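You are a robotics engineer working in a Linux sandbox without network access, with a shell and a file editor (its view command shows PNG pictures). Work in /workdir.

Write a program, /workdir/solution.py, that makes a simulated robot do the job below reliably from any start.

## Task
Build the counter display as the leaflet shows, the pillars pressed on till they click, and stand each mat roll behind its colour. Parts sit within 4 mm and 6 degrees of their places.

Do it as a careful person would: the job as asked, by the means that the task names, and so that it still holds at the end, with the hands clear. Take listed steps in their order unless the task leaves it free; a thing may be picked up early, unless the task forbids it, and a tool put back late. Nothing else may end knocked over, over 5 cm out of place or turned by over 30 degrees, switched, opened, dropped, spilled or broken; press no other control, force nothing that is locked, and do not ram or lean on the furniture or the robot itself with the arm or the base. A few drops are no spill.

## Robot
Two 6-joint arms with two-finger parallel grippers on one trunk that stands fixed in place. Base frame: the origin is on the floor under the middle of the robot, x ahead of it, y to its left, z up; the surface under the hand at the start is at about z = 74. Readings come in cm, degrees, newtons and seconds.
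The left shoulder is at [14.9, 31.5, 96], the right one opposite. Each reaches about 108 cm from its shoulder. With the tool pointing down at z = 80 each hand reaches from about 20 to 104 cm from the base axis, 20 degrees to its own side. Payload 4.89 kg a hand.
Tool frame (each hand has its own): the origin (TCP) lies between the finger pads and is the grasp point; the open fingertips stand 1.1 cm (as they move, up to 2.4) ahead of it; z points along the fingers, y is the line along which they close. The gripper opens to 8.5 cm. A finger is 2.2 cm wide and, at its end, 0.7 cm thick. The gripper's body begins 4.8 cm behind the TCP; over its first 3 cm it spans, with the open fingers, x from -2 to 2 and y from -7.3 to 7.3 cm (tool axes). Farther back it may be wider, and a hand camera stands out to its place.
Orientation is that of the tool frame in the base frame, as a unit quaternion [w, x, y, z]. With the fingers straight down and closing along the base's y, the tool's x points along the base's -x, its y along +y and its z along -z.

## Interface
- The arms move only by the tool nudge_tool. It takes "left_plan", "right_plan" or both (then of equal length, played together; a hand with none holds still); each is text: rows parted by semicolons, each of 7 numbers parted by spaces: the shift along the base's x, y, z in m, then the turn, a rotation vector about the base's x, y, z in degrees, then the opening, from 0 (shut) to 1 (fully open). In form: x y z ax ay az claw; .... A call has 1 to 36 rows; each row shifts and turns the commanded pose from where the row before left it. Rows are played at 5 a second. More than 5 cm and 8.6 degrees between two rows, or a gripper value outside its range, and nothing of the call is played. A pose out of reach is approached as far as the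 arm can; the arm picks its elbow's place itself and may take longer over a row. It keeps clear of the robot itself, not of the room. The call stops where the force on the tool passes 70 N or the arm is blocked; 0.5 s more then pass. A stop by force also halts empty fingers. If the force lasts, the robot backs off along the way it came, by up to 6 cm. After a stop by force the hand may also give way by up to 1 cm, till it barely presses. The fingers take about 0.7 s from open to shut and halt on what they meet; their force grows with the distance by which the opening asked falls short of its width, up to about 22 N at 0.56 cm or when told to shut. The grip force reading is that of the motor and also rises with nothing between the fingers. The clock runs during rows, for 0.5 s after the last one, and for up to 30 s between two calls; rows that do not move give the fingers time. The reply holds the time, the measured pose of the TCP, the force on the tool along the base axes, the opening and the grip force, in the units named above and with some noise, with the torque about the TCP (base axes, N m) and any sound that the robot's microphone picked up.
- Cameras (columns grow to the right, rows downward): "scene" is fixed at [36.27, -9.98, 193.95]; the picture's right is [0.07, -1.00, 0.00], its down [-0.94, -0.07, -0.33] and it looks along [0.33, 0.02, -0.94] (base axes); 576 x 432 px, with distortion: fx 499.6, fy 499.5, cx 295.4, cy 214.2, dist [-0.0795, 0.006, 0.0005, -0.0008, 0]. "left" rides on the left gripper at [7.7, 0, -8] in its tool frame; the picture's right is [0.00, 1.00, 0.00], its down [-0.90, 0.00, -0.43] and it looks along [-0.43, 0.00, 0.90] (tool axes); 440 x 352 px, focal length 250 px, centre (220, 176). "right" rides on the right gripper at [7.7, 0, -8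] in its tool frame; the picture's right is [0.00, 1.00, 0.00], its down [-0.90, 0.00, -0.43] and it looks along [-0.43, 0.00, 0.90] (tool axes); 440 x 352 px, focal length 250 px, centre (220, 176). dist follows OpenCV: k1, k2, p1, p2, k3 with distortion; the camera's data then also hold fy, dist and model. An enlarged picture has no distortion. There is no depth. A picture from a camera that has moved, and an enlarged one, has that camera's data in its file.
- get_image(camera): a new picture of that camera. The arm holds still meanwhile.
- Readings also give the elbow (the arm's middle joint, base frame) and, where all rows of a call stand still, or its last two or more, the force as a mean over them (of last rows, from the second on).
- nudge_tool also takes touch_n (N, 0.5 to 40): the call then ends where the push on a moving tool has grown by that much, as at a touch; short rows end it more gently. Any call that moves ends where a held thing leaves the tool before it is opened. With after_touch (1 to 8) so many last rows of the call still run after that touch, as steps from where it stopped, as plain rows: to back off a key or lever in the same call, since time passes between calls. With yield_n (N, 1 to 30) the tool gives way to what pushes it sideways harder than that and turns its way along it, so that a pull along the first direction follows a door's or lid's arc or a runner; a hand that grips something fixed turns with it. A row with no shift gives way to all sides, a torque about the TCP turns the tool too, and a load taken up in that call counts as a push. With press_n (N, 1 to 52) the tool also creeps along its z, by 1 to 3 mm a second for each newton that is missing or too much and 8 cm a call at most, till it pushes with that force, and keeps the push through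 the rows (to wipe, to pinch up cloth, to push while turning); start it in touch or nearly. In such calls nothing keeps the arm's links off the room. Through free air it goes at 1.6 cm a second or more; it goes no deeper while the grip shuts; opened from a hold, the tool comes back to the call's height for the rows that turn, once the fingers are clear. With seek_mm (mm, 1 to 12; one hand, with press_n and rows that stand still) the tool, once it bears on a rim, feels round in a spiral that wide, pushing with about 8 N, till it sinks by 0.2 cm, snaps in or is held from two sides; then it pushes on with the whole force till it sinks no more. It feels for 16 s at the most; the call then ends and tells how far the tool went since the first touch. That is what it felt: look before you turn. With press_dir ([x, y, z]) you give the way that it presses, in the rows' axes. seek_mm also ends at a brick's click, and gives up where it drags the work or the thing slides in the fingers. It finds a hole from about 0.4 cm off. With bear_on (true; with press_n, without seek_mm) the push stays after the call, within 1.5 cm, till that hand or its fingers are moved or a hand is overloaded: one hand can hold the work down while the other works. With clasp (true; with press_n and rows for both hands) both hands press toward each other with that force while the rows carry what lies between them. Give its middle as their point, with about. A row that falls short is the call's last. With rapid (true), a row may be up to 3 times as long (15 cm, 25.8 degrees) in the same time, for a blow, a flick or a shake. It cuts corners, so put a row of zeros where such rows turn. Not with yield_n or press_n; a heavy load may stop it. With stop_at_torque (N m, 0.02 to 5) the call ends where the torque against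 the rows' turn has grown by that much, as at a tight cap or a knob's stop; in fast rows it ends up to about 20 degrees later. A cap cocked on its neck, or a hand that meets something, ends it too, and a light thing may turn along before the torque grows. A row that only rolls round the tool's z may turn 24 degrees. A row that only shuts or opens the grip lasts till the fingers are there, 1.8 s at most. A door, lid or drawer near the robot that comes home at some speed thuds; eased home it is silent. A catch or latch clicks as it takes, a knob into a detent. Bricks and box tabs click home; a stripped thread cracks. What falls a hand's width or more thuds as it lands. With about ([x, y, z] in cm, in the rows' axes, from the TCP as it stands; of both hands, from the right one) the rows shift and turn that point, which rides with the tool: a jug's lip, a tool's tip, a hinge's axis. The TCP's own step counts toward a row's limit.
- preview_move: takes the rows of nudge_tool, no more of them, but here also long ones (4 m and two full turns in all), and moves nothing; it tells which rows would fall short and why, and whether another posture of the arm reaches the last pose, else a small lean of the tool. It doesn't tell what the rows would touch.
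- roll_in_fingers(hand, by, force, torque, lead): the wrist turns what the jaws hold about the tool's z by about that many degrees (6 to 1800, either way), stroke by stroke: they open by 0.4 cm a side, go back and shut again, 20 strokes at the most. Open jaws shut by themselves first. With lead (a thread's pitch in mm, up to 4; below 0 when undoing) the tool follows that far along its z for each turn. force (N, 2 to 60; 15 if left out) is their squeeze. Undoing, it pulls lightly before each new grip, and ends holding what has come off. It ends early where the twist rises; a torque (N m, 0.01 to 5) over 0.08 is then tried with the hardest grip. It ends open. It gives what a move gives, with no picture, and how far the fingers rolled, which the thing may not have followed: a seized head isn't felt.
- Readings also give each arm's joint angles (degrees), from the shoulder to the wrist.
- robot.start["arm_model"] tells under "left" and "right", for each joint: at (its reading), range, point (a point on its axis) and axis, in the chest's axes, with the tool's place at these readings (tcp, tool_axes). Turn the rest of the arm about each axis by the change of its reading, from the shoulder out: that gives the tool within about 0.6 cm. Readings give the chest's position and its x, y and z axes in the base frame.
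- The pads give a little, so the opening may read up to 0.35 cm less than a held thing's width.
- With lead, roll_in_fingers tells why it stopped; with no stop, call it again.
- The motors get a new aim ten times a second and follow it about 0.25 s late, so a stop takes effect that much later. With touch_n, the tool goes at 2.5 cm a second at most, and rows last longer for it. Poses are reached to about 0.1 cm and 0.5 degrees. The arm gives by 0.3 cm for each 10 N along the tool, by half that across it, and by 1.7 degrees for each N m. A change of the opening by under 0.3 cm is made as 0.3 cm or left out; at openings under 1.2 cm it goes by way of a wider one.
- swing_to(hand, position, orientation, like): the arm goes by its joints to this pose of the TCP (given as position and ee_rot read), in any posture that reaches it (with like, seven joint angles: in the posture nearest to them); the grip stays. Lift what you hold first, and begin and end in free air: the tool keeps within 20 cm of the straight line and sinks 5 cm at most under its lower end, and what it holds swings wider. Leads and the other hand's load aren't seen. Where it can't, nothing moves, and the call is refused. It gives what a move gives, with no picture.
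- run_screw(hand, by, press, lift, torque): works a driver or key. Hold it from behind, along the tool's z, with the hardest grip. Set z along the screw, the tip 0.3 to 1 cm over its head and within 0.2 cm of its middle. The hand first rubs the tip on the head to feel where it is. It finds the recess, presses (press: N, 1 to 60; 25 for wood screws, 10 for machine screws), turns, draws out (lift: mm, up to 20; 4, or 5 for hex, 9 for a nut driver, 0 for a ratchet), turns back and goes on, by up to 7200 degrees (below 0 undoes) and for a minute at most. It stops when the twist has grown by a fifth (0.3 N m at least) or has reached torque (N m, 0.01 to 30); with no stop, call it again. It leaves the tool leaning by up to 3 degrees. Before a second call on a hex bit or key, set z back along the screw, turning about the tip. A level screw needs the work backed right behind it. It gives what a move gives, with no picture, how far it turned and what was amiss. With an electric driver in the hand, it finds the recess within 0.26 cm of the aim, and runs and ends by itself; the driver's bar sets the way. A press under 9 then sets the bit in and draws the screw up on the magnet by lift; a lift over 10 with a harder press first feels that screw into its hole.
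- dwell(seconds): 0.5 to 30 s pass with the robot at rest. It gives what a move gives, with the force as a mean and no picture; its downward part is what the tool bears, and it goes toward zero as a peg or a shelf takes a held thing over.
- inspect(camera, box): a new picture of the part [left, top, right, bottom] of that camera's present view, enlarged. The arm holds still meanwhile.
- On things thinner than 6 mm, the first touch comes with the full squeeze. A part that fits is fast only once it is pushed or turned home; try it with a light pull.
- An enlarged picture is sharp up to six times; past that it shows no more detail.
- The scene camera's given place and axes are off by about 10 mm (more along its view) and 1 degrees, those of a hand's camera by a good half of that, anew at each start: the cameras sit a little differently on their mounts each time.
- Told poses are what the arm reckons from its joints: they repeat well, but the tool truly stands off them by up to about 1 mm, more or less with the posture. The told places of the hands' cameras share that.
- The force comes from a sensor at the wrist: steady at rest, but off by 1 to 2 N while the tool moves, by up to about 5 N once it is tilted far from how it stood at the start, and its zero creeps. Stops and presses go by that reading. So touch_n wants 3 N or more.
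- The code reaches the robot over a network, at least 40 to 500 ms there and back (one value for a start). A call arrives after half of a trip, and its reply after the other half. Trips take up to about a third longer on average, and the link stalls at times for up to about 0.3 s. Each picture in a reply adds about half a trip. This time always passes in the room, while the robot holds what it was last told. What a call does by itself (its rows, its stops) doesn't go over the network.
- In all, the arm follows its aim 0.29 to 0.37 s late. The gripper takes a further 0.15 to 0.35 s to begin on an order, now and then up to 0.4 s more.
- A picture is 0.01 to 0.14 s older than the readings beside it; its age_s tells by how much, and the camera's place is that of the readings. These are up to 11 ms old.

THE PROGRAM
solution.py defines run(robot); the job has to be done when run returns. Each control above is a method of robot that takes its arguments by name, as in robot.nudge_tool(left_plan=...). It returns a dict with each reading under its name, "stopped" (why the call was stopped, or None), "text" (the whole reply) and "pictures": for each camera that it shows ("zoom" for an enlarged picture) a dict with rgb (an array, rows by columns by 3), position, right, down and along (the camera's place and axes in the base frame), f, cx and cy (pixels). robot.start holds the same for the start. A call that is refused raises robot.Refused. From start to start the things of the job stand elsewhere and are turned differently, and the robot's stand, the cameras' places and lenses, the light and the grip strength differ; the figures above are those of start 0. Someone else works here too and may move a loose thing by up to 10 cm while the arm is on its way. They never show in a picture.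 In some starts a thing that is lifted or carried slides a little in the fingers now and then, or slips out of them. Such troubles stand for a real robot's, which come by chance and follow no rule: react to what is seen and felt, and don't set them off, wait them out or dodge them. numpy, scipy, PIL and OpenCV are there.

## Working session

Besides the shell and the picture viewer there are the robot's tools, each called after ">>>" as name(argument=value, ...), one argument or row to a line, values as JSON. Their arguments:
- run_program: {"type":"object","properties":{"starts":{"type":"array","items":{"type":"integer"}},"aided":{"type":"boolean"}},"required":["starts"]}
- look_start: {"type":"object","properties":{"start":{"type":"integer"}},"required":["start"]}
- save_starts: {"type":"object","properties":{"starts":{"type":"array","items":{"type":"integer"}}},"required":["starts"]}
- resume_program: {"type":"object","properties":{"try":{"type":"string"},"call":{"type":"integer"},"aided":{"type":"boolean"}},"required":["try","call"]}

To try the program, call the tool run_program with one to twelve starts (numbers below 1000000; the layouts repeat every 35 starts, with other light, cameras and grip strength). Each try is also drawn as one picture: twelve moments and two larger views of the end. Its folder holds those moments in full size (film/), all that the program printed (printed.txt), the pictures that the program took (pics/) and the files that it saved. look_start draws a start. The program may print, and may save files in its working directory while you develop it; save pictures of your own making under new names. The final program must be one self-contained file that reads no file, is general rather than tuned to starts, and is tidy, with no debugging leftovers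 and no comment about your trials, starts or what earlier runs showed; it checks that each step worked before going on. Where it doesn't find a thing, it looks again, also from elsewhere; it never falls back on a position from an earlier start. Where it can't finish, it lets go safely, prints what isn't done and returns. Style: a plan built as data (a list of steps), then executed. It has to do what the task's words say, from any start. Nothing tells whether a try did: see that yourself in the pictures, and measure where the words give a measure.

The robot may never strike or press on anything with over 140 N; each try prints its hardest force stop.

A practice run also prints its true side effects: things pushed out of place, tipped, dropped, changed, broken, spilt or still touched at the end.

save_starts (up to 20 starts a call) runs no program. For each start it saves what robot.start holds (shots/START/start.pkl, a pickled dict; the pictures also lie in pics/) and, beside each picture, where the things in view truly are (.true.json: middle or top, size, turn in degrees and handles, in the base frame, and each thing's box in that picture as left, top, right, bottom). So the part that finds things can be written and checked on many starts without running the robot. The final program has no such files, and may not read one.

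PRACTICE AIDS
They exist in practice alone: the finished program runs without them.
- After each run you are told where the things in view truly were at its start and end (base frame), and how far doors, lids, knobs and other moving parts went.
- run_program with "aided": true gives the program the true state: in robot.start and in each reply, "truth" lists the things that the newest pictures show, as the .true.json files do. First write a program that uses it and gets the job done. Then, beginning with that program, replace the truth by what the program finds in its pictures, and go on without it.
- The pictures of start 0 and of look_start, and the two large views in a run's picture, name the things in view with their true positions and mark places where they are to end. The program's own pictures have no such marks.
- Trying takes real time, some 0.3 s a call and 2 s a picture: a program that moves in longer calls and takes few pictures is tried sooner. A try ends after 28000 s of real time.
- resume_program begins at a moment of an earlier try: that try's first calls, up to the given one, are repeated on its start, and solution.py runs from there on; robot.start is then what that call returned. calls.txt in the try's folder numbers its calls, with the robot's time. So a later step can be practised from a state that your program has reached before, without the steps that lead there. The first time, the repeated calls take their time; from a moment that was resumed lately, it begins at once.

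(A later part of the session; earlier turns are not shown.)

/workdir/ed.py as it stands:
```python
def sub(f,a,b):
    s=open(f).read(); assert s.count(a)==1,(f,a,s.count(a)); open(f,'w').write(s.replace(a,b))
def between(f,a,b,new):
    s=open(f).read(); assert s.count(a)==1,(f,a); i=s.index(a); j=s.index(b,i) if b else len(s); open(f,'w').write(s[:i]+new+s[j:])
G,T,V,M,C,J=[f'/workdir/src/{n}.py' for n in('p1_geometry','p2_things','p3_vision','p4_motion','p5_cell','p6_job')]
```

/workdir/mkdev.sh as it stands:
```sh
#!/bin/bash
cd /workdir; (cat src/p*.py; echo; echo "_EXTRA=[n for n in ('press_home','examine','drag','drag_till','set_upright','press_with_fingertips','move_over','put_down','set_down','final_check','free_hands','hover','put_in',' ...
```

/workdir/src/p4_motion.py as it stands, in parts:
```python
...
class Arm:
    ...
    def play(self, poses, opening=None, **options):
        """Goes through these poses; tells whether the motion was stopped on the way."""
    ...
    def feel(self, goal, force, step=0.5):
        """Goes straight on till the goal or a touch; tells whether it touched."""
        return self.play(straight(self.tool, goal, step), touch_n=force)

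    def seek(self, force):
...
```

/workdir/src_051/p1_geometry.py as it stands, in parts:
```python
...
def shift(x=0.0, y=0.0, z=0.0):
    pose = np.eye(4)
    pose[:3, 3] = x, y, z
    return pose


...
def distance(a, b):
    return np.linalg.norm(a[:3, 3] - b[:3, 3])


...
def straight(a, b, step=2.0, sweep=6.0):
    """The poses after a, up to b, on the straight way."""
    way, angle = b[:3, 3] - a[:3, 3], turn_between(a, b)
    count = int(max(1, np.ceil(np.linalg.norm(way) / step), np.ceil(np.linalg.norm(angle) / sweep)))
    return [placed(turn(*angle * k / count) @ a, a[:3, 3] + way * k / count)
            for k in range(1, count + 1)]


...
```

```bash
cd /workdir && cut -c1-250 runs/055_start29/log.txt | sed -n 1,95p
```

```text
  77.1 #32   LOCATE True base* 0.95 deck 0.98 leaf 0.94 card 0.82 red  0.70 pink 0.76 purp 0.61 red  0.69 pink 0.71 purp 0.62 roll 0.95 pill 0.90 pill 0.80 [.25 .36 0] pill 0.85 pill 0.82
  77.1 #32  STEP pillar 1 on its stud
 120.7 #34    PICK pillar left grip 4 tilt 15 at [78.68 -20.84 74] cost 0.0
 120.7 #35     settle pillar True pic 14 moved [-.06 -.14 0] sup 0.91 err [-.08 .02 .05] tilt 0.0/0
 125.1 #37     . l 5 None   p [78.44, -20.95, 79.11] F [0.1, -0.6, -0.3] gap 3.84
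 133.5 #42    sight True pic 15 inhand [-.08 -.02 .08] [.36 -.10 -.10] sup 0.88 carrier [.03 -.10] 0.08 sup 0.94 err [-.01 -.05 -.02] tilt 0.6/1 | err [0 -.04 0] yaw 0.3
 138.5 #45    . l 9    p [98.75, 16.93, 82.08] F [0.0, -0.9, 0.4] gap 1.99
 144.0 #46    . l SEEK stopped in row 3 (left hand): it sank and bears again, or is held from two sides; the commanded pose is now the measured one   p [99.11, 17.03, 81.08] F [-0.3, -0.6, 1.6] gap 1.99
 146.1 #47    . l 20    p [99.12, 17.02, 80.95] F [-0.1, -0.7, 1.5] gap 1.99
 146.1 #47   press_home -> False
 151.2 #51    CHECK pic 16 off [1.38 .15 -.05] [.13 -.50 -.12] sup 0.93 carrier 0.93 err [-.21 -.03 0] tilt 0.5/0
 151.2 #51    !! check_seat Trouble the pillar does not sit right
 151.2 #51  free_hands -> 
 192.9 #65   LOCATE True base* 0.91 deck 0.99 leaf 0.91 card 0.84 red  0.73 pink 0.74 purp 0.63 red  0.70 pink 0.72 purp 0.68 roll 0.93 pill 0.92 pill 0.95 pill 0.83 pill 0.76
 192.9 #65  STEP pillar 1 on its stud
 206.2 #66    PICK pillar left grip 5 tilt 30 at [99.15 16.97 75.95] cost 0.0
 206.2 #67     settle pillar True pic 23 moved [0 -.03 0] sup 0.95 err [-.08 -.06 0] tilt 0.5/0
 210.6 #69     . l 5 None   p [98.68, 17.05, 81.03] F [0.4, -1.6, -0.6] gap 3.84
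 217.2 #74    sight True pic 24 inhand [-.12 -.03 .11] [.04 -.07 -.03] sup 0.88 carrier [.08 -.04] 0.13 sup 0.94 err [.04 -.10 -.08] tilt 0.2/0 | err [.07 -.03 0] yaw 0.5
 222.2 #77    . l 9    p [98.65, 17.03, 81.97] F [0.7, -1.7, 0.3] gap 1.99
 227.4 #78    . l SEEK stopped in row 3 (left hand): it sank and bears again, or is held from two sides; the commanded pose is now the measured one   p [98.88, 17.17, 80.95] F [0.8, -1.5, 0.1] gap 1.99
 229.6 #79    . l 20    p [98.89, 17.17, 80.94] F [0.9, -1.4, 2.4] gap 1.99
 229.6 #79   press_home -> False
 234.5 #83    CHECK pic 25 off [1.29 .23 -.24] [-.09 1.56 -.15] sup 0.89 carrier 0.94 err [-.17 -.06 -.20] tilt 1.6/0
 234.5 #83    !! check_seat Trouble the pillar does not sit right
 234.5 #83  free_hands -> 
 275.8 #97   LOCATE True base* 0.94 deck 0.98 leaf 0.92 card 0.86 red  0.72 pink 0.77 purp 0.61 red  0.68 pink 0.72 purp 0.69 roll 0.93 pill 0.93 pill 0.94 pill 0.83 pill 0.83
 275.8 #97  STEP pillar 1 on its stud
 288.0 #98    PICK pillar left grip 5 tilt 30 at [99.10 17.15 75.76] cost 0.0
 288.0 #99     settle pillar True pic 32 moved [.31 -.13 0] sup 0.93 err [.30 -.10 -.20] tilt 1.6/0
 292.4 #101    . l 5 None   p [99.17, 17.0, 80.72] F [0.3, -1.5, -0.4] gap 3.76
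 298.8 #106   sight True pic 33 inhand [0 -.02 -.18] [.09 .01 -.05] sup 0.89 carrier [.13 -.04] 0.15 sup 0.95 err [.17 -.13 -.04] tilt 0.0/2 | err [.07 -.04 0] yaw -0.4
 304.0 #109   . l 9    p [98.84, 16.95, 81.76] F [0.3, -1.6, -0.9] gap 1.99
 318.2 #110   . l SEEK stopped in row 3 (left hand): it sank and bears again, or is held from two sides; the commanded pose is now the measured one   p [98.26, 17.11, 81.17] F [-0.2, -0.9, 1.7] gap 1.99
 320.4 #111   . l 20    p [98.29, 17.11, 81.14] F [-1.3, -1.5, 1.5] gap 1.99
 320.4 #111  press_home -> False
 325.4 #115   CHECK pic 34 lean [-.67 .16] sup 0.94 carrier 0.93 err [-.10 -.10 -.15] tilt 0.0/0
 331.8 #119   . l 4    p [97.44, 17.21, 85.84] F [0.2, -1.5, -0.1] gap 0.0
 334.2 #120    . l 28 None heard snap p [97.39, 17.21, 85.65] F [-4.3, -0.4, 26.7] gap 0.0
 334.2 #120   press_home -> True
 335.6 #121   !! press_with_fingertips Trouble the arm was stopped on its way
 335.6 #121 free_hands -> 
 376.4 #135  LOCATE True base* 0.94 deck 0.98 leaf 0.89 card 0.84 red  0.74 pink 0.77 purp 0.63 red  0.70 pink 0.76 purp 0.68 roll 0.92 pill 0.92 pill 0.95 pill 0.83 pill 0.81
 376.4 #135 STEP pillar 1 on its stud
 388.5 #137   CHECK pic 41 lean [-.55 .05] sup 0.95 carrier 0.92 err [-.14 -.08 -.05] tilt 0.0/0
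 394.9 #141   . l 4    p [98.03, 17.14, 85.68] F [0.1, -1.2, 0.4] gap 0.0
 397.5 #142    . l 28    p [98.04, 17.14, 85.69] F [-1.9, -1.0, 1.8] gap 0.0
 397.5 #142   press_home -> False
 400.5 #144  press_with_fingertips -> 
 400.5 #145   CHECK pic 42 lean [-.70 .08] sup 0.94 carrier 0.94 err [-.12 -.08 -.05] tilt 0.0/0
 400.5 #145 STEP pillar 2 on its stud
 405.3 #146   PICK pillar left grip 5 tilt 30 at [77.22 -27.59 74] cost 0.0
 405.3 #147    settle pillar True pic 43 moved [-.12 -.17 0] sup 0.93 err [-.11 -.07 .05] tilt 0.0/0
 409.9 #149    . l 5 None   p [76.8, -27.56, 78.9] F [0.0, -1.6, -0.8] gap 3.8
 418.1 #154   sight True pic 44 inhand [-.04 -.05 .22] [-.33 -.11 .20] sup 0.90 carrier [.02 .05] -0.06 sup 0.89 err [.07 -.05 -.11] tilt 0.4/0 | err [-.12 -.06 0] yaw -0.3
 423.3 #157   . l 9    p [98.61, 5.81, 81.98] F [0.3, -1.5, 0.6] gap 1.99
 434.7 #158   . l SEEK stopped in row 3 (left hand): it sank and bears again, or is held from two sides; the commanded pose is now the measured one   p [98.04, 6.0, 81.15] F [-1.0, -0.6, 1.3] gap 1.99
 436.9 #159   . l 20    p [98.05, 6.0, 81.11] F [-2.1, -1.1, 2.1] gap 1.99
 436.9 #159  press_home -> False
 442.0 #163   CHECK pic 45 lean [-.49 .04] sup 0.93 carrier 0.94 err [-.15 -.07 -.15] tilt 0.0/0
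 448.5 #167   . l 4    p [97.77, 6.08, 85.82] F [-0.2, -1.7, -0.4] gap 0.0
 450.9 #168    . l 28 None heard snap p [97.69, 6.06, 85.63] F [-4.0, -0.5, 24.3] gap 0.0
 450.9 #168   press_home -> True
 452.3 #169   !! press_with_fingertips Trouble the arm was stopped on its way
 452.3 #169 free_hands -> 
 493.6 #183  LOCATE True base* 0.91 pill* 0.87 deck 0.98 leaf 0.91 card 0.87 red  0.74 pink 0.77 purp 0.60 red  0.69 pink 0.73 purp 0.67 roll 0.92 pill 0.92 pill 0.94 pill 0.92
 493.6 #183 STEP pillar 2 on its stud
 512.6 #186   CHECK pic 52 lean [.17 .09] sup 0.19 carrier 0.74 err [-.03 -.33 -.05] tilt 0.0/0
 519.0 #190   . r 4    p [97.26, 5.44, 85.57] F [0.0, 0.9, 2.4] gap 0.0
 521.5 #191    . r 28 None   p [97.22, 5.43, 85.54] F [-1.7, -0.7, 27.8] gap 0.0
 521.5 #191   press_home -> False
 522.9 #192   !! press_with_fingertips Trouble the arm was stopped on its way
 522.9 #192 free_hands -> 
 564.8 #206  LOCATE True base* 0.89 pill* 0.88 deck 0.99 leaf 0.88 card 0.85 red  0.72 pink 0.77 purp 0.61 red  0.70 pink 0.73 purp 0.70 roll 0.94 pill 0.93 pill 0.94 pill 0.88
 564.8 #206 STEP pillar 2 on its stud
 576.4 #208   CHECK pic 59 lean [-.11 .06] sup 0.88 carrier 0.95 err [-.07 -.06 -.05] tilt 0.0/0
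 583.0 #212   . l 4    p [97.17, 5.9, 85.55] F [0.4, -1.6, -0.4] gap 0.0
 585.8 #213    . l 28    p [97.14, 5.89, 85.53] F [0.0, -2.0, 0.5] gap 0.0
 585.8 #213   press_home -> False
 588.6 #215  press_with_fingertips -> 
 588.6 #216   CHECK pic 60 lean [-1 -.04] sup 0.95 carrier 0.92 err [-.07 -.08 -.05] tilt 0.0/0
 588.6 #216 STEP pillar 3 on its stud
 601.2 #219    settle pillar True pic 61 moved [0 0 0] sup 0.74 err [.07 0 0] tilt 90.0/90
 601.2 #219   examine -> 
 604.9 #220   PICK pillar right grip 10 tilt 45 at [79.36 -15.65 75] cost 0.4
 604.9 #221    settle pillar True pic 62 moved [0 -.01 0] sup 0.74 err [.07 -.01 0] tilt 90.0/90
 609.5 #223    . r 5 None   p [74.22, -13.05, 76.61] F [0.7, 1.5, 1.8] gap 3.8
 619.5 #228   sight True pic 63 inhand [-.08 -.03 .16] [-.31 -.11 .32] sup 0.90 carrier [.14 .16] -0.11 sup 0.91 err [.26 .08 .01] tilt 0.4/0 | err [.08 .10 0] yaw -0.1
 624.8 #231   . r 9    p [76.4, 16.39, 82.86] F [0.8, 0.5, 0.8] gap 1.99
 635.5 #232   . r SEEK stopped in row 3 (right hand): it sank and bears again, or is held from two sides; the commanded pose is now the measured one   p [75.89, 15.95, 81.96] F [-0.2, 0.2, 2.9] gap 1.95
 637.6 #233   . r 20    p [75.93, 15.98, 81.85] F [1.7, 1.7, 2.9] gap 1.95
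 637.6 #233  press_home -> False
 642.5 #237   CHECK pic 64 lean [.32 .11] sup 0.94 carrier 0.95 err [.11 .14 -.15] tilt 0.0/0
 648.9 #241   . r 4    p [76.18, 16.18, 85.67] F [0.9, 1.2, 1.2] gap 0.0
 651.6 #242    . r 28  heard snap p [76.18, 16.16, 85.55] F [0.7, 0.6, 3.7] gap 0.0
```

```bash
cd /workdir && grep -A40 "STEP the header" runs/051_start100/log.txt | cut -c1-240; cat hold.py; python3 hold.py 0[34][0-9] 2>/dev/null | head -0; for r in 038 039 040 044 045 050; do python3 hold.py $r; done | awk '{split($4,a,"/"); if (a[1]>1.5 || a[2]>5 || a[2]<-5) print}'
```

```text
 557.5 #260 STEP the header card in its slot
 562.0 #261   PICK card left grip 25 tilt 55 at [104.37 31.85 75.60] cost 9.2
 568.9 #263    settle card True pic 62 moved [.30 -.07 0] sup 0.73 err [.16 .08 0] yaw 0.2 tilt 0.0/0
 572.8 #265    . l 5 None   p [104.64, 32.46, 89.39] F [-0.2, 1.0, -2.2] gap 6.05
 592.5 #273   sight True pic 63 inhand [.10 .01 -.16] [-.03 -.09 .08] sup 0.87 carrier [.05 -.09] 0.06 sup 0.95 err [.02 -.06 .03] yaw -0.1 tilt 0.3/0 | err [.03 -.09 0] yaw -0.3
 594.7 #276   sight True pic 65 inhand [-.03 0 0] [.04 .03 -.03] sup 0.83 carrier [-.02 .01] -0.04 sup 0.96 err [.01 .01 -.01] yaw -0.2 tilt 0.2/0 | err [.01 -.07 0] yaw -0.3
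 599.0 #278   . l 6    p [90.54, 6.0, 96.41] F [-0.1, 1.3, -1.1] gap 0.4
 599.0 #280   sight True pic 67 inhand [0 0 -.01] [-.01 -.03 0] sup 0.75 carrier [-.03 -.06] -0.09 sup 0.95 err [-.01 -.04 .01] yaw 0.4 tilt 0.2/0 | err [-.02 -.03 0] yaw 0.6
 604.3 #285   CHECK pic 69 lean [-.52 .05] sup 0.75 carrier 0.96 err [-.04 -.06 0] yaw -0.3 tilt 0.0/0
 604.3 #285  set_upright -> 
 647.1 #300  LOCATE True base* 0.70 pill* 0.23 pill* 0.51 pill* 0.56 pill* 0.32 deck* 0.96 purp* 0.66 pink* 0.78 red * 0.74 purp* 0.69 pink* 0.75 red * 0.71 card* 0.78 leaf 0.82 roll 0.97
 647.1 #300 free_hands -> 
 653.7 #301 FINAL card 0.12/0 deck 0.00/0 pill 0.08/0 pill 0.08/0 pill 0.10/0 pill 0.11/0 roll 0.07/0 roll 0.07/0 roll 0.11/0 roll 0.11/0 roll 0.19/0 roll 0.20/0
 653.7 #301 END real 551s cpu 81s pics 77
import sys,glob,pickle,numpy as np
for d in sorted(glob.glob(f'runs/{sys.argv[1]}_*'),key=lambda x:int(x.split('start')[1])):
    shots,_=pickle.load(open(d+'/dev.pkl','rb')); o=[]
    for name in('card holder','roll holder','leaflet'):
        L=[x for p in shots for x in p['truth'] or [] if x['name']==name]
        if L: o.append(f"{name} {np.linalg.norm(np.subtract(L[0]['centre'],L[-1]['centre'])):.1f}/{(L[-1]['yaw']-L[0]['yaw']+180)%360-180:.0f}")
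    print(d.split('_')[1],*o,sep='  ')
start71  card holder 0.5/17  roll holder 0.0/0  leaflet 0.0/0
start73  card holder 0.3/-11  roll holder 0.0/0  leaflet 0.0/0
start76  card holder 0.2/-7  roll holder 0.0/0  leaflet 0.0/0
start79  card holder 0.2/22  roll holder 0.0/0  leaflet 0.0/0
start81  card holder 0.1/-18  roll holder 0.0/0  leaflet 0.0/0
start85  card holder 0.1/-17  roll holder 0.0/0  leaflet 0.0/0
start87  card holder 2.9/22  roll holder 0.0/0  leaflet 0.0/0
start88  card holder 0.4/16  roll holder 0.0/0  leaflet 0.0/0
start81  card holder 0.1/-17  roll holder 0.0/0  leaflet 0.0/0
start94  card holder 0.1/-6  roll holder 0.0/0  leaflet 0.0/0
start106  card holder 0.2/16  roll holder 0.0/0  leaflet 0.0/0
start108  card holder 0.4/-13  roll holder 0.0/0  leaflet 0.0/0
start111  card holder 0.3/-7  roll holder 0.0/0  leaflet 0.0/0
start94  card holder 0.1/-6  roll holder 0.0/0  leaflet 0.0/0
start155  card holder 0.4/-16  roll holder 0.0/0  leaflet 0.0/0
start157  card holder 2.7/22  roll holder 0.0/0  leaflet 0.0/0
start158  card holder 0.2/15  roll holder 0.1/0  leaflet 0.0/0
start29  card holder 4.5/-25  roll holder 0.0/0  leaflet 0.0/0
start64  card holder 4.7/-22  roll holder 0.0/0  leaflet 0.0/0Traceback (most recent call last):
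  File "/workdir/hold.py", line 3, in <module>
    shots,_=pickle.load(open(d+'/dev.pkl','rb')); o=[]
                        ~~~~^^^^^^^^^^^^^^^^^^^
FileNotFoundError: [Errno 2] No such file or directory: 'runs/045_start25/dev.pkl'
```

```bash
cd /workdir && cat > e68.py <<'E'
from ed import *
sub(M,'''        return self.play(straight(self.tool, goal, step), touch_n=force)
''','''        if self.play(straight(self.tool, goal, step), touch_n=force):
            return True
        held_back = distance(self.tool, goal) > 0.8
        if held_back:  # it presses more softly than asked: the aim is taken back to where the tool is
            self.play(straight(self.tool, shift(*(self.tool - goal)[:3, 3]) @ self.tool))
        return held_back
''')
E
python3 e68.py; grep -n "None   p" runs/05[01]*/log.txt | grep -v " [lr] 5 None" | head -20;  cut -c1-230 runs/055_start29/log.txt | awk '/STEP the deck/,0' | head -90
```

```text
runs/050_start29/log.txt:51: 351.9 #134     . r 8 None   p [83.86, -4.35, 79.48] F [0.3, 0.4, -1.2] gap 1.47
runs/050_start64/log.txt:28: 255.7 #89    . r SEEK None   p [96.19, 5.78, 81.94] F [-2.4, -6.6, 5.4] gap 2.0
runs/051_start100/log.txt:33: 209.1 #93     . r 8 None   p [66.32, -2.63, 81.53] F [-0.2, 1.3, -0.3] gap 1.96
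runs/051_start100/log.txt:34: 211.1 #94     . r 4 None   p [66.45, -2.64, 78.12] F [-0.8, 0.3, -0.2] gap 1.96
runs/051_start100/log.txt:54: 332.5 #141     . r 8 None   p [76.93, -12.24, 79.23] F [0.4, 0.3, -1.3] gap 1.47
runs/051_start102/log.txt:18: 188.3 #65    . r SEEK None   p [79.21, 10.39, 80.99] F [-2.3, 7.9, 6.5] gap 2.0
runs/051_start134/log.txt:44: 269.5 #113     . r 8 None   p [84.14, -4.29, 79.44] F [-0.4, -0.2, -0.9] gap 1.48
runs/051_start96/log.txt:57: 378.7 #134   . r SEEK None   p [70.88, -6.98, 81.6] F [-2.5, 3.4, 8.4] gap 2.0
runs/051_start99/log.txt:44: 313.5 #113     . r 8 None   p [84.15, -4.4, 79.25] F [0.2, 0.2, -0.7] gap 1.48
 725.5 #276 STEP the deck on the pillars
 731.5 #277    PICK deck right grip 21 tilt -0 at [94.82 -24.65 74] cost 0.0
 731.5 #278     settle deck True pic 72 moved [.03 -.06 0] sup 0.90 err [-.05 -.01 0] yaw -0.0 tilt 0.0/0
 736.0 #280     . r 5 None   p [94.32, -30.35, 77.22] F [0.6, 0.5, 0.0] gap 3.49
 749.6 #286     . r 8 None   p [84.23, -4.33, 79.33] F [0.3, 0.1, -1.2] gap 1.47
 751.7 #287     . r 4    p [84.26, -4.29, 77.22] F [-0.3, 0.5, 1.0] gap 1.47
 756.7 #290    set_down -> 
 756.7 #290   move_over -> 
 769.6 #292   PICK deck left grip 20 tilt 0 at [84.08 -10 73.88] cost 0.2
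 769.6 #293    settle deck True pic 74 moved [-.05 -.03 0] sup 0.96 err [-.08 -.03 -.12] yaw -0.1 tilt 0.3/0
 774.0 #295    . l 5 None   p [84.03, -4.3, 77.03] F [-0.2, -0.5, 0.1] gap 3.49
 786.2 #302   sight True pic 75 inhand [-.01 .05 -.14] [-.03 .37 -.16] sup 0.85 carrier [-.16 .03] -0.09 sup 0.88 err [-.01 .03 .02] yaw -0.2 tilt 0.4/0 | err [-.07 .12 0] yaw -0.2
 789.6 #305   sight True pic 77 inhand [0 .04 -.03] [.02 .09 .05] sup 0.91 carrier [.03 .08] 0.05 sup 0.79 err [-.10 .06 .03] yaw -0.3 tilt 0.2/0 | err [-.04 .20 0] yaw -0.1
 796.0 #308   . l 6    p [88.48, 17.15, 86.26] F [0.0, -0.3, 0.1] gap 1.47
 797.5 #311   sight True pic 79 inhand [0 -.03 .01] [.03 .22 .05] sup 0.90 carrier [0 -.03] -0.01 sup 0.85 err [-.04 0 .03] yaw -0.3 tilt 0.2/0 | err [-.04 .16 0] yaw -0.2
 801.3 #314   sight True pic 81 inhand [0 -.01 .03] [-.01 -.07 -.11] sup 0.87 carrier [-.03 -.05] -0.01 sup 0.89 err [-.05 .06 .02] yaw -0.2 tilt 0.3/0 | err [-.07 .11 0] yaw -0.2
 806.8 #316   . l 6    p [87.32, 17.05, 85.16] F [-0.3, -0.6, -0.1] gap 1.47
 806.8 #318   sight True pic 83 inhand [-.02 .02 -.08] [-.12 -.02 .08] sup 0.92 carrier [.02 .10] -0.01 sup 0.74 err [-.04 .01 .13] yaw -0.2 tilt 0.0/0 | err [-.05 .21 0] yaw -0.2
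 814.3 #323   CHECK pic 85 lean [-.09 -.21] sup 0.67 carrier 0.70 err [.03 .14 0] yaw -0.3 tilt 0.0/0
 814.3 #323 STEP the front purple roll
 823.5 #325   PICK purple roll left grip 5 tilt 20 at [81.11 34.98 74.60] cost 0.2
 823.5 #326    settle purple roll True pic 87 moved [.02 -.10 0] sup 0.69 err [.03 -.12 0] tilt 0.0/0
 828.0 #328    . l 5 None   p [80.85, 34.49, 89.61] F [-0.3, -1.4, -0.3] gap 4.77
 837.3 #333   sight True pic 88 inhand [-.06 -.04 -.01] [-.10 -.20 .07] sup 0.76 carrier [.05 -.21] -0.10 sup 0.94 err [.04 -.10 .06] tilt 0.4/0 | err [.08 -.08 0] yaw -0.4
 843.2 #336   . l 6    p [94.23, 7.28, 97.66] F [0.7, -1.1, 0.2] gap 2.73
 849.2 #340   sight True pic 89 inhand [.08 .02 0] [-.12 .28 -.02] sup 0.77 carrier [-.12 .06] 0.07 sup 0.97 err [-.06 -.05 0] tilt 0.5/1 | err [-.05 -.02 0] yaw -0.3
 853.6 #343   sight True pic 91 inhand [-.02 0 .01] [.06 -.11 .01] sup 0.80 carrier [.07 .01] -0.11 sup 0.96 err [-.01 -.04 0] tilt 0.3/0 | err [.03 -.01 0] yaw -0.4
 861.0 #345   . l 6    p [93.17, 7.46, 90.25] F [0.2, -1.6, 0.4] gap 2.73
 865.9 #350   CHECK pic 93 lean [.06 -.03] sup 0.83 carrier 0.96 err [-.05 .05 0] tilt 0.0/0
 865.9 #350 STEP the back purple roll
 874.9 #352   PICK purple roll left grip 5 tilt 20 at [88.05 39.33 74.60] cost 0.3
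 874.9 #353    settle purple roll True pic 95 moved [-.05 -.04 0] sup 0.79 err [-.10 -.01 0] tilt 0.0/0
 879.4 #355    . l 5 None   p [87.62, 39.62, 89.56] F [-0.3, -1.4, 0.2] gap 4.72
 889.1 #360   sight True pic 96 inhand [-.08 -.03 .01] [-.11 -.41 .01] sup 0.66 carrier [-.01 -.11] -0.09 sup 0.96 err [.01 -.15 -.01] tilt 0.5/0 | err [.02 -.13 0] yaw -0.4
 892.3 #362   sight True pic 97 inhand [.01 0 -.01] [.06 -.03 -.01] sup 0.62 carrier [-.01 -.03] 0.08 sup 0.97 err [-.04 -.11 .04] tilt 0.3/0 | err [0 -.15 0] yaw -0.3
 898.0 #365   . l 6    p [93.83, 12.63, 97.68] F [0.0, -1.1, 0.5] gap 2.75
 903.7 #369   sight True pic 98 inhand [.07 .02 .04] [-.07 .05 .02] sup 0.60 carrier [.02 .09] -0.11 sup 0.96 err [.01 -.09 .01] tilt 0.2/1 | err [.02 -.06 0] yaw -0.4
 908.0 #372   sight True pic 100 inhand [0 0 -.03] [.01 .11 .04] sup 0.61 carrier [0 0] -0.01 sup 0.95 err [-.05 -.07 -.03] tilt 0.4/0 | err [.02 -.06 0] yaw -0.4
 916.9 #374   . l 6    p [93.07, 13.45, 90.26] F [0.3, -1.5, 0.2] gap 2.75
 922.0 #379   CHECK pic 102 lean [-.31 .46] sup 0.68 carrier 0.97 err [.10 -.23 0] tilt 0.0/0
 922.0 #379 STEP the front pink roll
 930.8 #381   PICK pink roll left grip 4 tilt 20 at [82.40 40.63 74.60] cost 0.0
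 930.8 #382    settle pink roll True pic 104 moved [.01 -.02 0] sup 0.79 err [.01 .01 0] tilt 0.0/0
 935.3 #384    . l 5 None   p [82.09, 40.63, 88.39] F [0.2, -1.2, -0.4] gap 4.72
 944.9 #389   sight True pic 105 inhand [-.04 -.04 -.03] [-.12 -.29 .11] sup 0.71 carrier [-.03 .01] 0.01 sup 0.93 err [.02 -.10 .09] tilt 0.5/0 | err [.01 -.09 0] yaw -0.3
 948.0 #391   sight True pic 106 inhand [.02 0 .04] [-.05 .01 0] sup 0.68 carrier [.03 0] -0.01 sup 0.97 err [.07 -.10 -.01] tilt 0.1/0 | err [.04 -.09 0] yaw -0.3
 953.8 #394   . l 6    p [88.57, 6.98, 96.34] F [0.0, -1.3, 0.6] gap 2.75
 959.6 #398   sight True pic 107 inhand [.02 .02 -.03] [-.02 .19 -.05] sup 0.75 carrier [-.04 .02] -0.03 sup 0.98 err [.02 -.08 .07] tilt 0.5/1 | err [.01 -.07 0] yaw -0.3
 962.6 #401   sight True pic 109 inhand [-.02 -.01 .06] [-.07 .10 .04] sup 0.74 carrier [.01 .06] -0.09 sup 0.95 err [-.02 -.05 .02] tilt 0.3/1 | err [.01 -.01 0] yaw -0.4
 971.8 #403   . l 6    p [87.54, 7.26, 88.93] F [0.6, -1.6, 0.5] gap 2.75
 976.9 #408   CHECK pic 111 lean [-.24 -.19] sup 0.85 carrier 0.97 err [.07 -.03 0] tilt 0.0/0
 976.9 #408 STEP the back pink roll
 985.7 #410   PICK pink roll left grip 5 tilt 20 at [85.43 28 74.60] cost 0.1
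 985.7 #411    settle pink roll True pic 113 moved [.02 -.03 0] sup 0.79 err [.05 -.03 0] tilt 0.0/0
 990.1 #413    . l 5 None   p [85.04, 27.68, 89.67] F [0.4, -1.5, -0.5] gap 4.77
1000.7 #418   sight True pic 114 inhand [-.06 -.04 -.01] [.06 -.12 -.05] sup 0.75 carrier [-.02 -.12] -0.04 sup 0.97 err [.04 -.15 .10] tilt 0.1/0 | err [.03 -.15 0] yaw -0.4
1005.9 #421   . l 6    p [87.97, 12.44, 97.7] F [0.2, -0.9, -0.4] gap 2.75
1011.6 #425   sight True pic 115 inhand [.02 -.01 -.01] [-.09 .40 .04] sup 0.76 carrier [-.01 .08] -0.01 sup 0.95 err [.03 -.10 .01] tilt 0.9/1 | err [.01 -.07 0] yaw -0.4
1014.4 #428   sight True pic 117 inhand [-.02 .01 0] [.03 -.02 -.01] sup 0.73 carrier [0 -.01] -0.04 sup 0.96 err [.02 -.12 .02] tilt 0.3/0 | err [.01 -.08 0] yaw -0.4
1021.5 #430   . l 6    p [87.26, 13.32, 90.32] F [0.7, -1.5, 0.5] gap 2.75
1026.6 #435   CHECK pic 119 lean [-.32 .11] sup 0.86 carrier 0.96 err [.10 -.19 0] tilt 0.0/0
1026.6 #435 STEP the front red roll
1034.9 #437   PICK red roll left grip 4 tilt 20 at [79.80 29.34 74.60] cost 0.0
1034.9 #438    settle red roll True pic 121 moved [0 -.08 0] sup 0.73 err [0 -.04 0] tilt 0.0/0
1039.4 #440    . l 5 None   p [79.44, 29.24, 88.31] F [-0.3, -1.3, -0.4] gap 4.72
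1048.2 #445   sight True pic 122 inhand [.03 -.05 .07] [-.21 -.78 .06] sup 0.64 carrier [.01 .05] 0.09 sup 0.93 err [.06 -.05 .07] tilt 0.9/1 | err [.06 -.04 0] yaw -0.2
1051.5 #447   sight True pic 123 inhand [.04 -.01 .02] [0 -.08 .01] sup 0.61 carrier [0 -.05] 0.01 sup 0.97 err [-.02 -.12 .02] tilt 0.1/0 | err [.06 -.09 0] yaw -0.2
1057.4 #450   . l 6    p [82.89, 6.8, 96.48] F [0.6, -1.6, 0.6] gap 2.73
1063.2 #454   sight True pic 124 inhand [.04 0 -.01] [-.15 .11 .09] sup 0.74 carrier [-.05 .07] -0.08 sup 0.96 err [-.02 0 .02] tilt 0.4/1 | err [.01 -.02 0] yaw -0.3
1066.2 #457   sight True pic 126 inhand [.01 0 .01] [.05 -.01 -.03] sup 0.75 carrier [.02 -.03] -0.07 sup 0.93 err [.01 -.08 -.02] tilt 0.1/0 | err [.03 -.05 0] yaw -0.4
1073.9 #459   . l 6    p [81.85, 7.1, 89.07] F [0.5, -1.7, 0.6] gap 2.73
1079.0 #464   CHECK pic 128 lean [-.04 -.03] sup 0.80 carrier 0.95 err [-.06 -.01 0] tilt 0.0/0
1079.0 #464 STEP the back red roll
1087.9 #466   PICK red roll left grip 4 tilt 20 at [86.79 33.69 74.60] cost 0.0
1087.9 #467    settle red roll True pic 130 moved [-.06 -.10 0] sup 0.83 err [.03 -.11 0] tilt 0.0/0
1092.4 #469    . l 5 None   p [86.38, 33.64, 88.35] F [-0.3, -1.4, -0.6] gap 4.72
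1100.7 #474   sight True pic 131 inhand [-.06 -.03 -.04] [-.15 -.25 .03] sup 0.82 carrier [.03 -.13] -0.05 sup 0.97 err [.03 -.11 .05] tilt 0.3/0 | err [.04 -.17 0] yaw -0.4
1106.8 #477   . l 6    p [82.39, 12.17, 96.4] F [0.4, -1.2, 0.1] gap 2.73
1112.6 #481   sight True pic 132 inhand [.10 .01 .04] [-.09 -.08 .03] sup 0.72 carrier [0 .13] -0.03 sup 0.95 err [-.06 .01 .01] tilt 0.4/0 | err [.04 -.04 0] yaw -0.4
1117.0 #484   sight True pic 134 inhand [.01 .02 -.01] [.10 .02 -.02] sup 0.72 carrier [0 -.02] -0.06 sup 0.94 err [-.01 -.03 .01] tilt 0.3/1 | err [.04 -.07 0] yaw -0.5
1125.7 #486   . l 6    p [81.66, 12.92, 88.99] F [0.8, -1.4, 1.1] gap 2.73
1130.7 #491   CHECK pic 136 lean [-.01 -.25] sup 0.81 carrier 0.95 err [-.05 -.08 0] tilt 0.0/0
1130.7 #491 STEP the header card in its slot
1151.9 #495     settle card True pic 138 moved [.16 .04 0] sup 0.69 err [.15 .02 0] yaw -0.2 tilt 0.0/0
1162.3 #498     . l 4    p [106.05, 34.08, 78.03] F [0.4, -1.8, -0.1] gap 0.0
1168.8 #501    drag -> True
1210.5 #515     LOCATE True base* 0.73 pill* 0.60 pill* 0.42 pill* 0.57 pill* 0.25 deck* 0.94 purp* 0.58 purp* 0.70 pink* 0.76 pink* 0.78 red * 0.64 red * 0.65 leaf 0.84 card 0.81 roll 0.95
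1210.5 #515   drag_till -> True
1217.0 #516   PICK card left grip 25 tilt 55 at [100.57 33.86 75.60] cost 3.4
1223.4 #518    settle card True pic 145 moved [.21 .14 0] sup 0.83 err [.08 .10 0] yaw -0.3 tilt 0.0/0
```

```bash
cd /workdir && ./mkdev.sh && cat sm.py
```

```text
import sys,glob,re
for d in sorted(glob.glob(f'runs/{sys.argv[1]}_*'),key=lambda x:int(x.split('start')[1])):
    L=open(d+'/log.txt').read().splitlines(); o=[]; cur=None
    for l in L:
        w=l.split()
        if 'STEP' in l: cur=[w[4][:2] if w[3]=='pillar' else ''.join(x[0] for x in w[4:6]) ,'',0,'']; cur[0]=('P' if w[3]=='pillar' else '')+cur[0]; o.append(cur)
        elif cur is None: continue
        elif 'PICK' in l: m=re.search(r'(left|right) grip \d+ tilt (\S+)',l); cur[1]+=m[1][0].upper()+m[2]
        elif re.search(r'\. [lr] [69] ',l): cur[2]+=1
        elif 'DROP' in l: cur[3]+=' DROP'
        elif 'slipped out' in l: pass
        elif 'drag -> True' in l: cur[3]+=' DRAG'
        elif 'move_over' in l and '!!' not in l: cur[3]+=' moved'
        elif '!!' in l: cur[3]+=' !'+l.split('Trouble')[1][:34]
        elif 'sight False' in l: cur[3]+=' gone'
        elif 'SEEK' in l: cur[3]+=' seek'
        elif 'press_with' in l: cur[3]+=' tips'
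        elif 'sight True' in l:
            v=[float(x) for x in re.search(r'inhand \[(.*?)\] \[(.*?)\]',l)[1].split()]; r=[float(x) for x in re.search(r'inhand \[(.*?)\] \[(.*?)\]',l)[2].split()]
            if max(map(abs,v))>.6 or max(map(abs,r))>3: cur[3]+=f' slid{max(map(abs,v)):.1f}/{max(map(abs,r)):.0f}'
    print(d.split('_')[1],' '.join(f"{a}:{b}{'x'+str(n) if n!=1 else ''}{'('+t.strip()+')' if t else ''}" for a,b,n,t in o), L[-1].split('END')[0].split()[0]+'s', next((' | '+' '.join(f'{k}{max(re.findall(k+r" (\S+)",l),default=None)}x{l.count(k)}' for k in('pill','deck','roll','card')) for l in L if 'FINAL' in l),''),'TRACEBACK' if any('Traceback' in l for l in L) else '')
```

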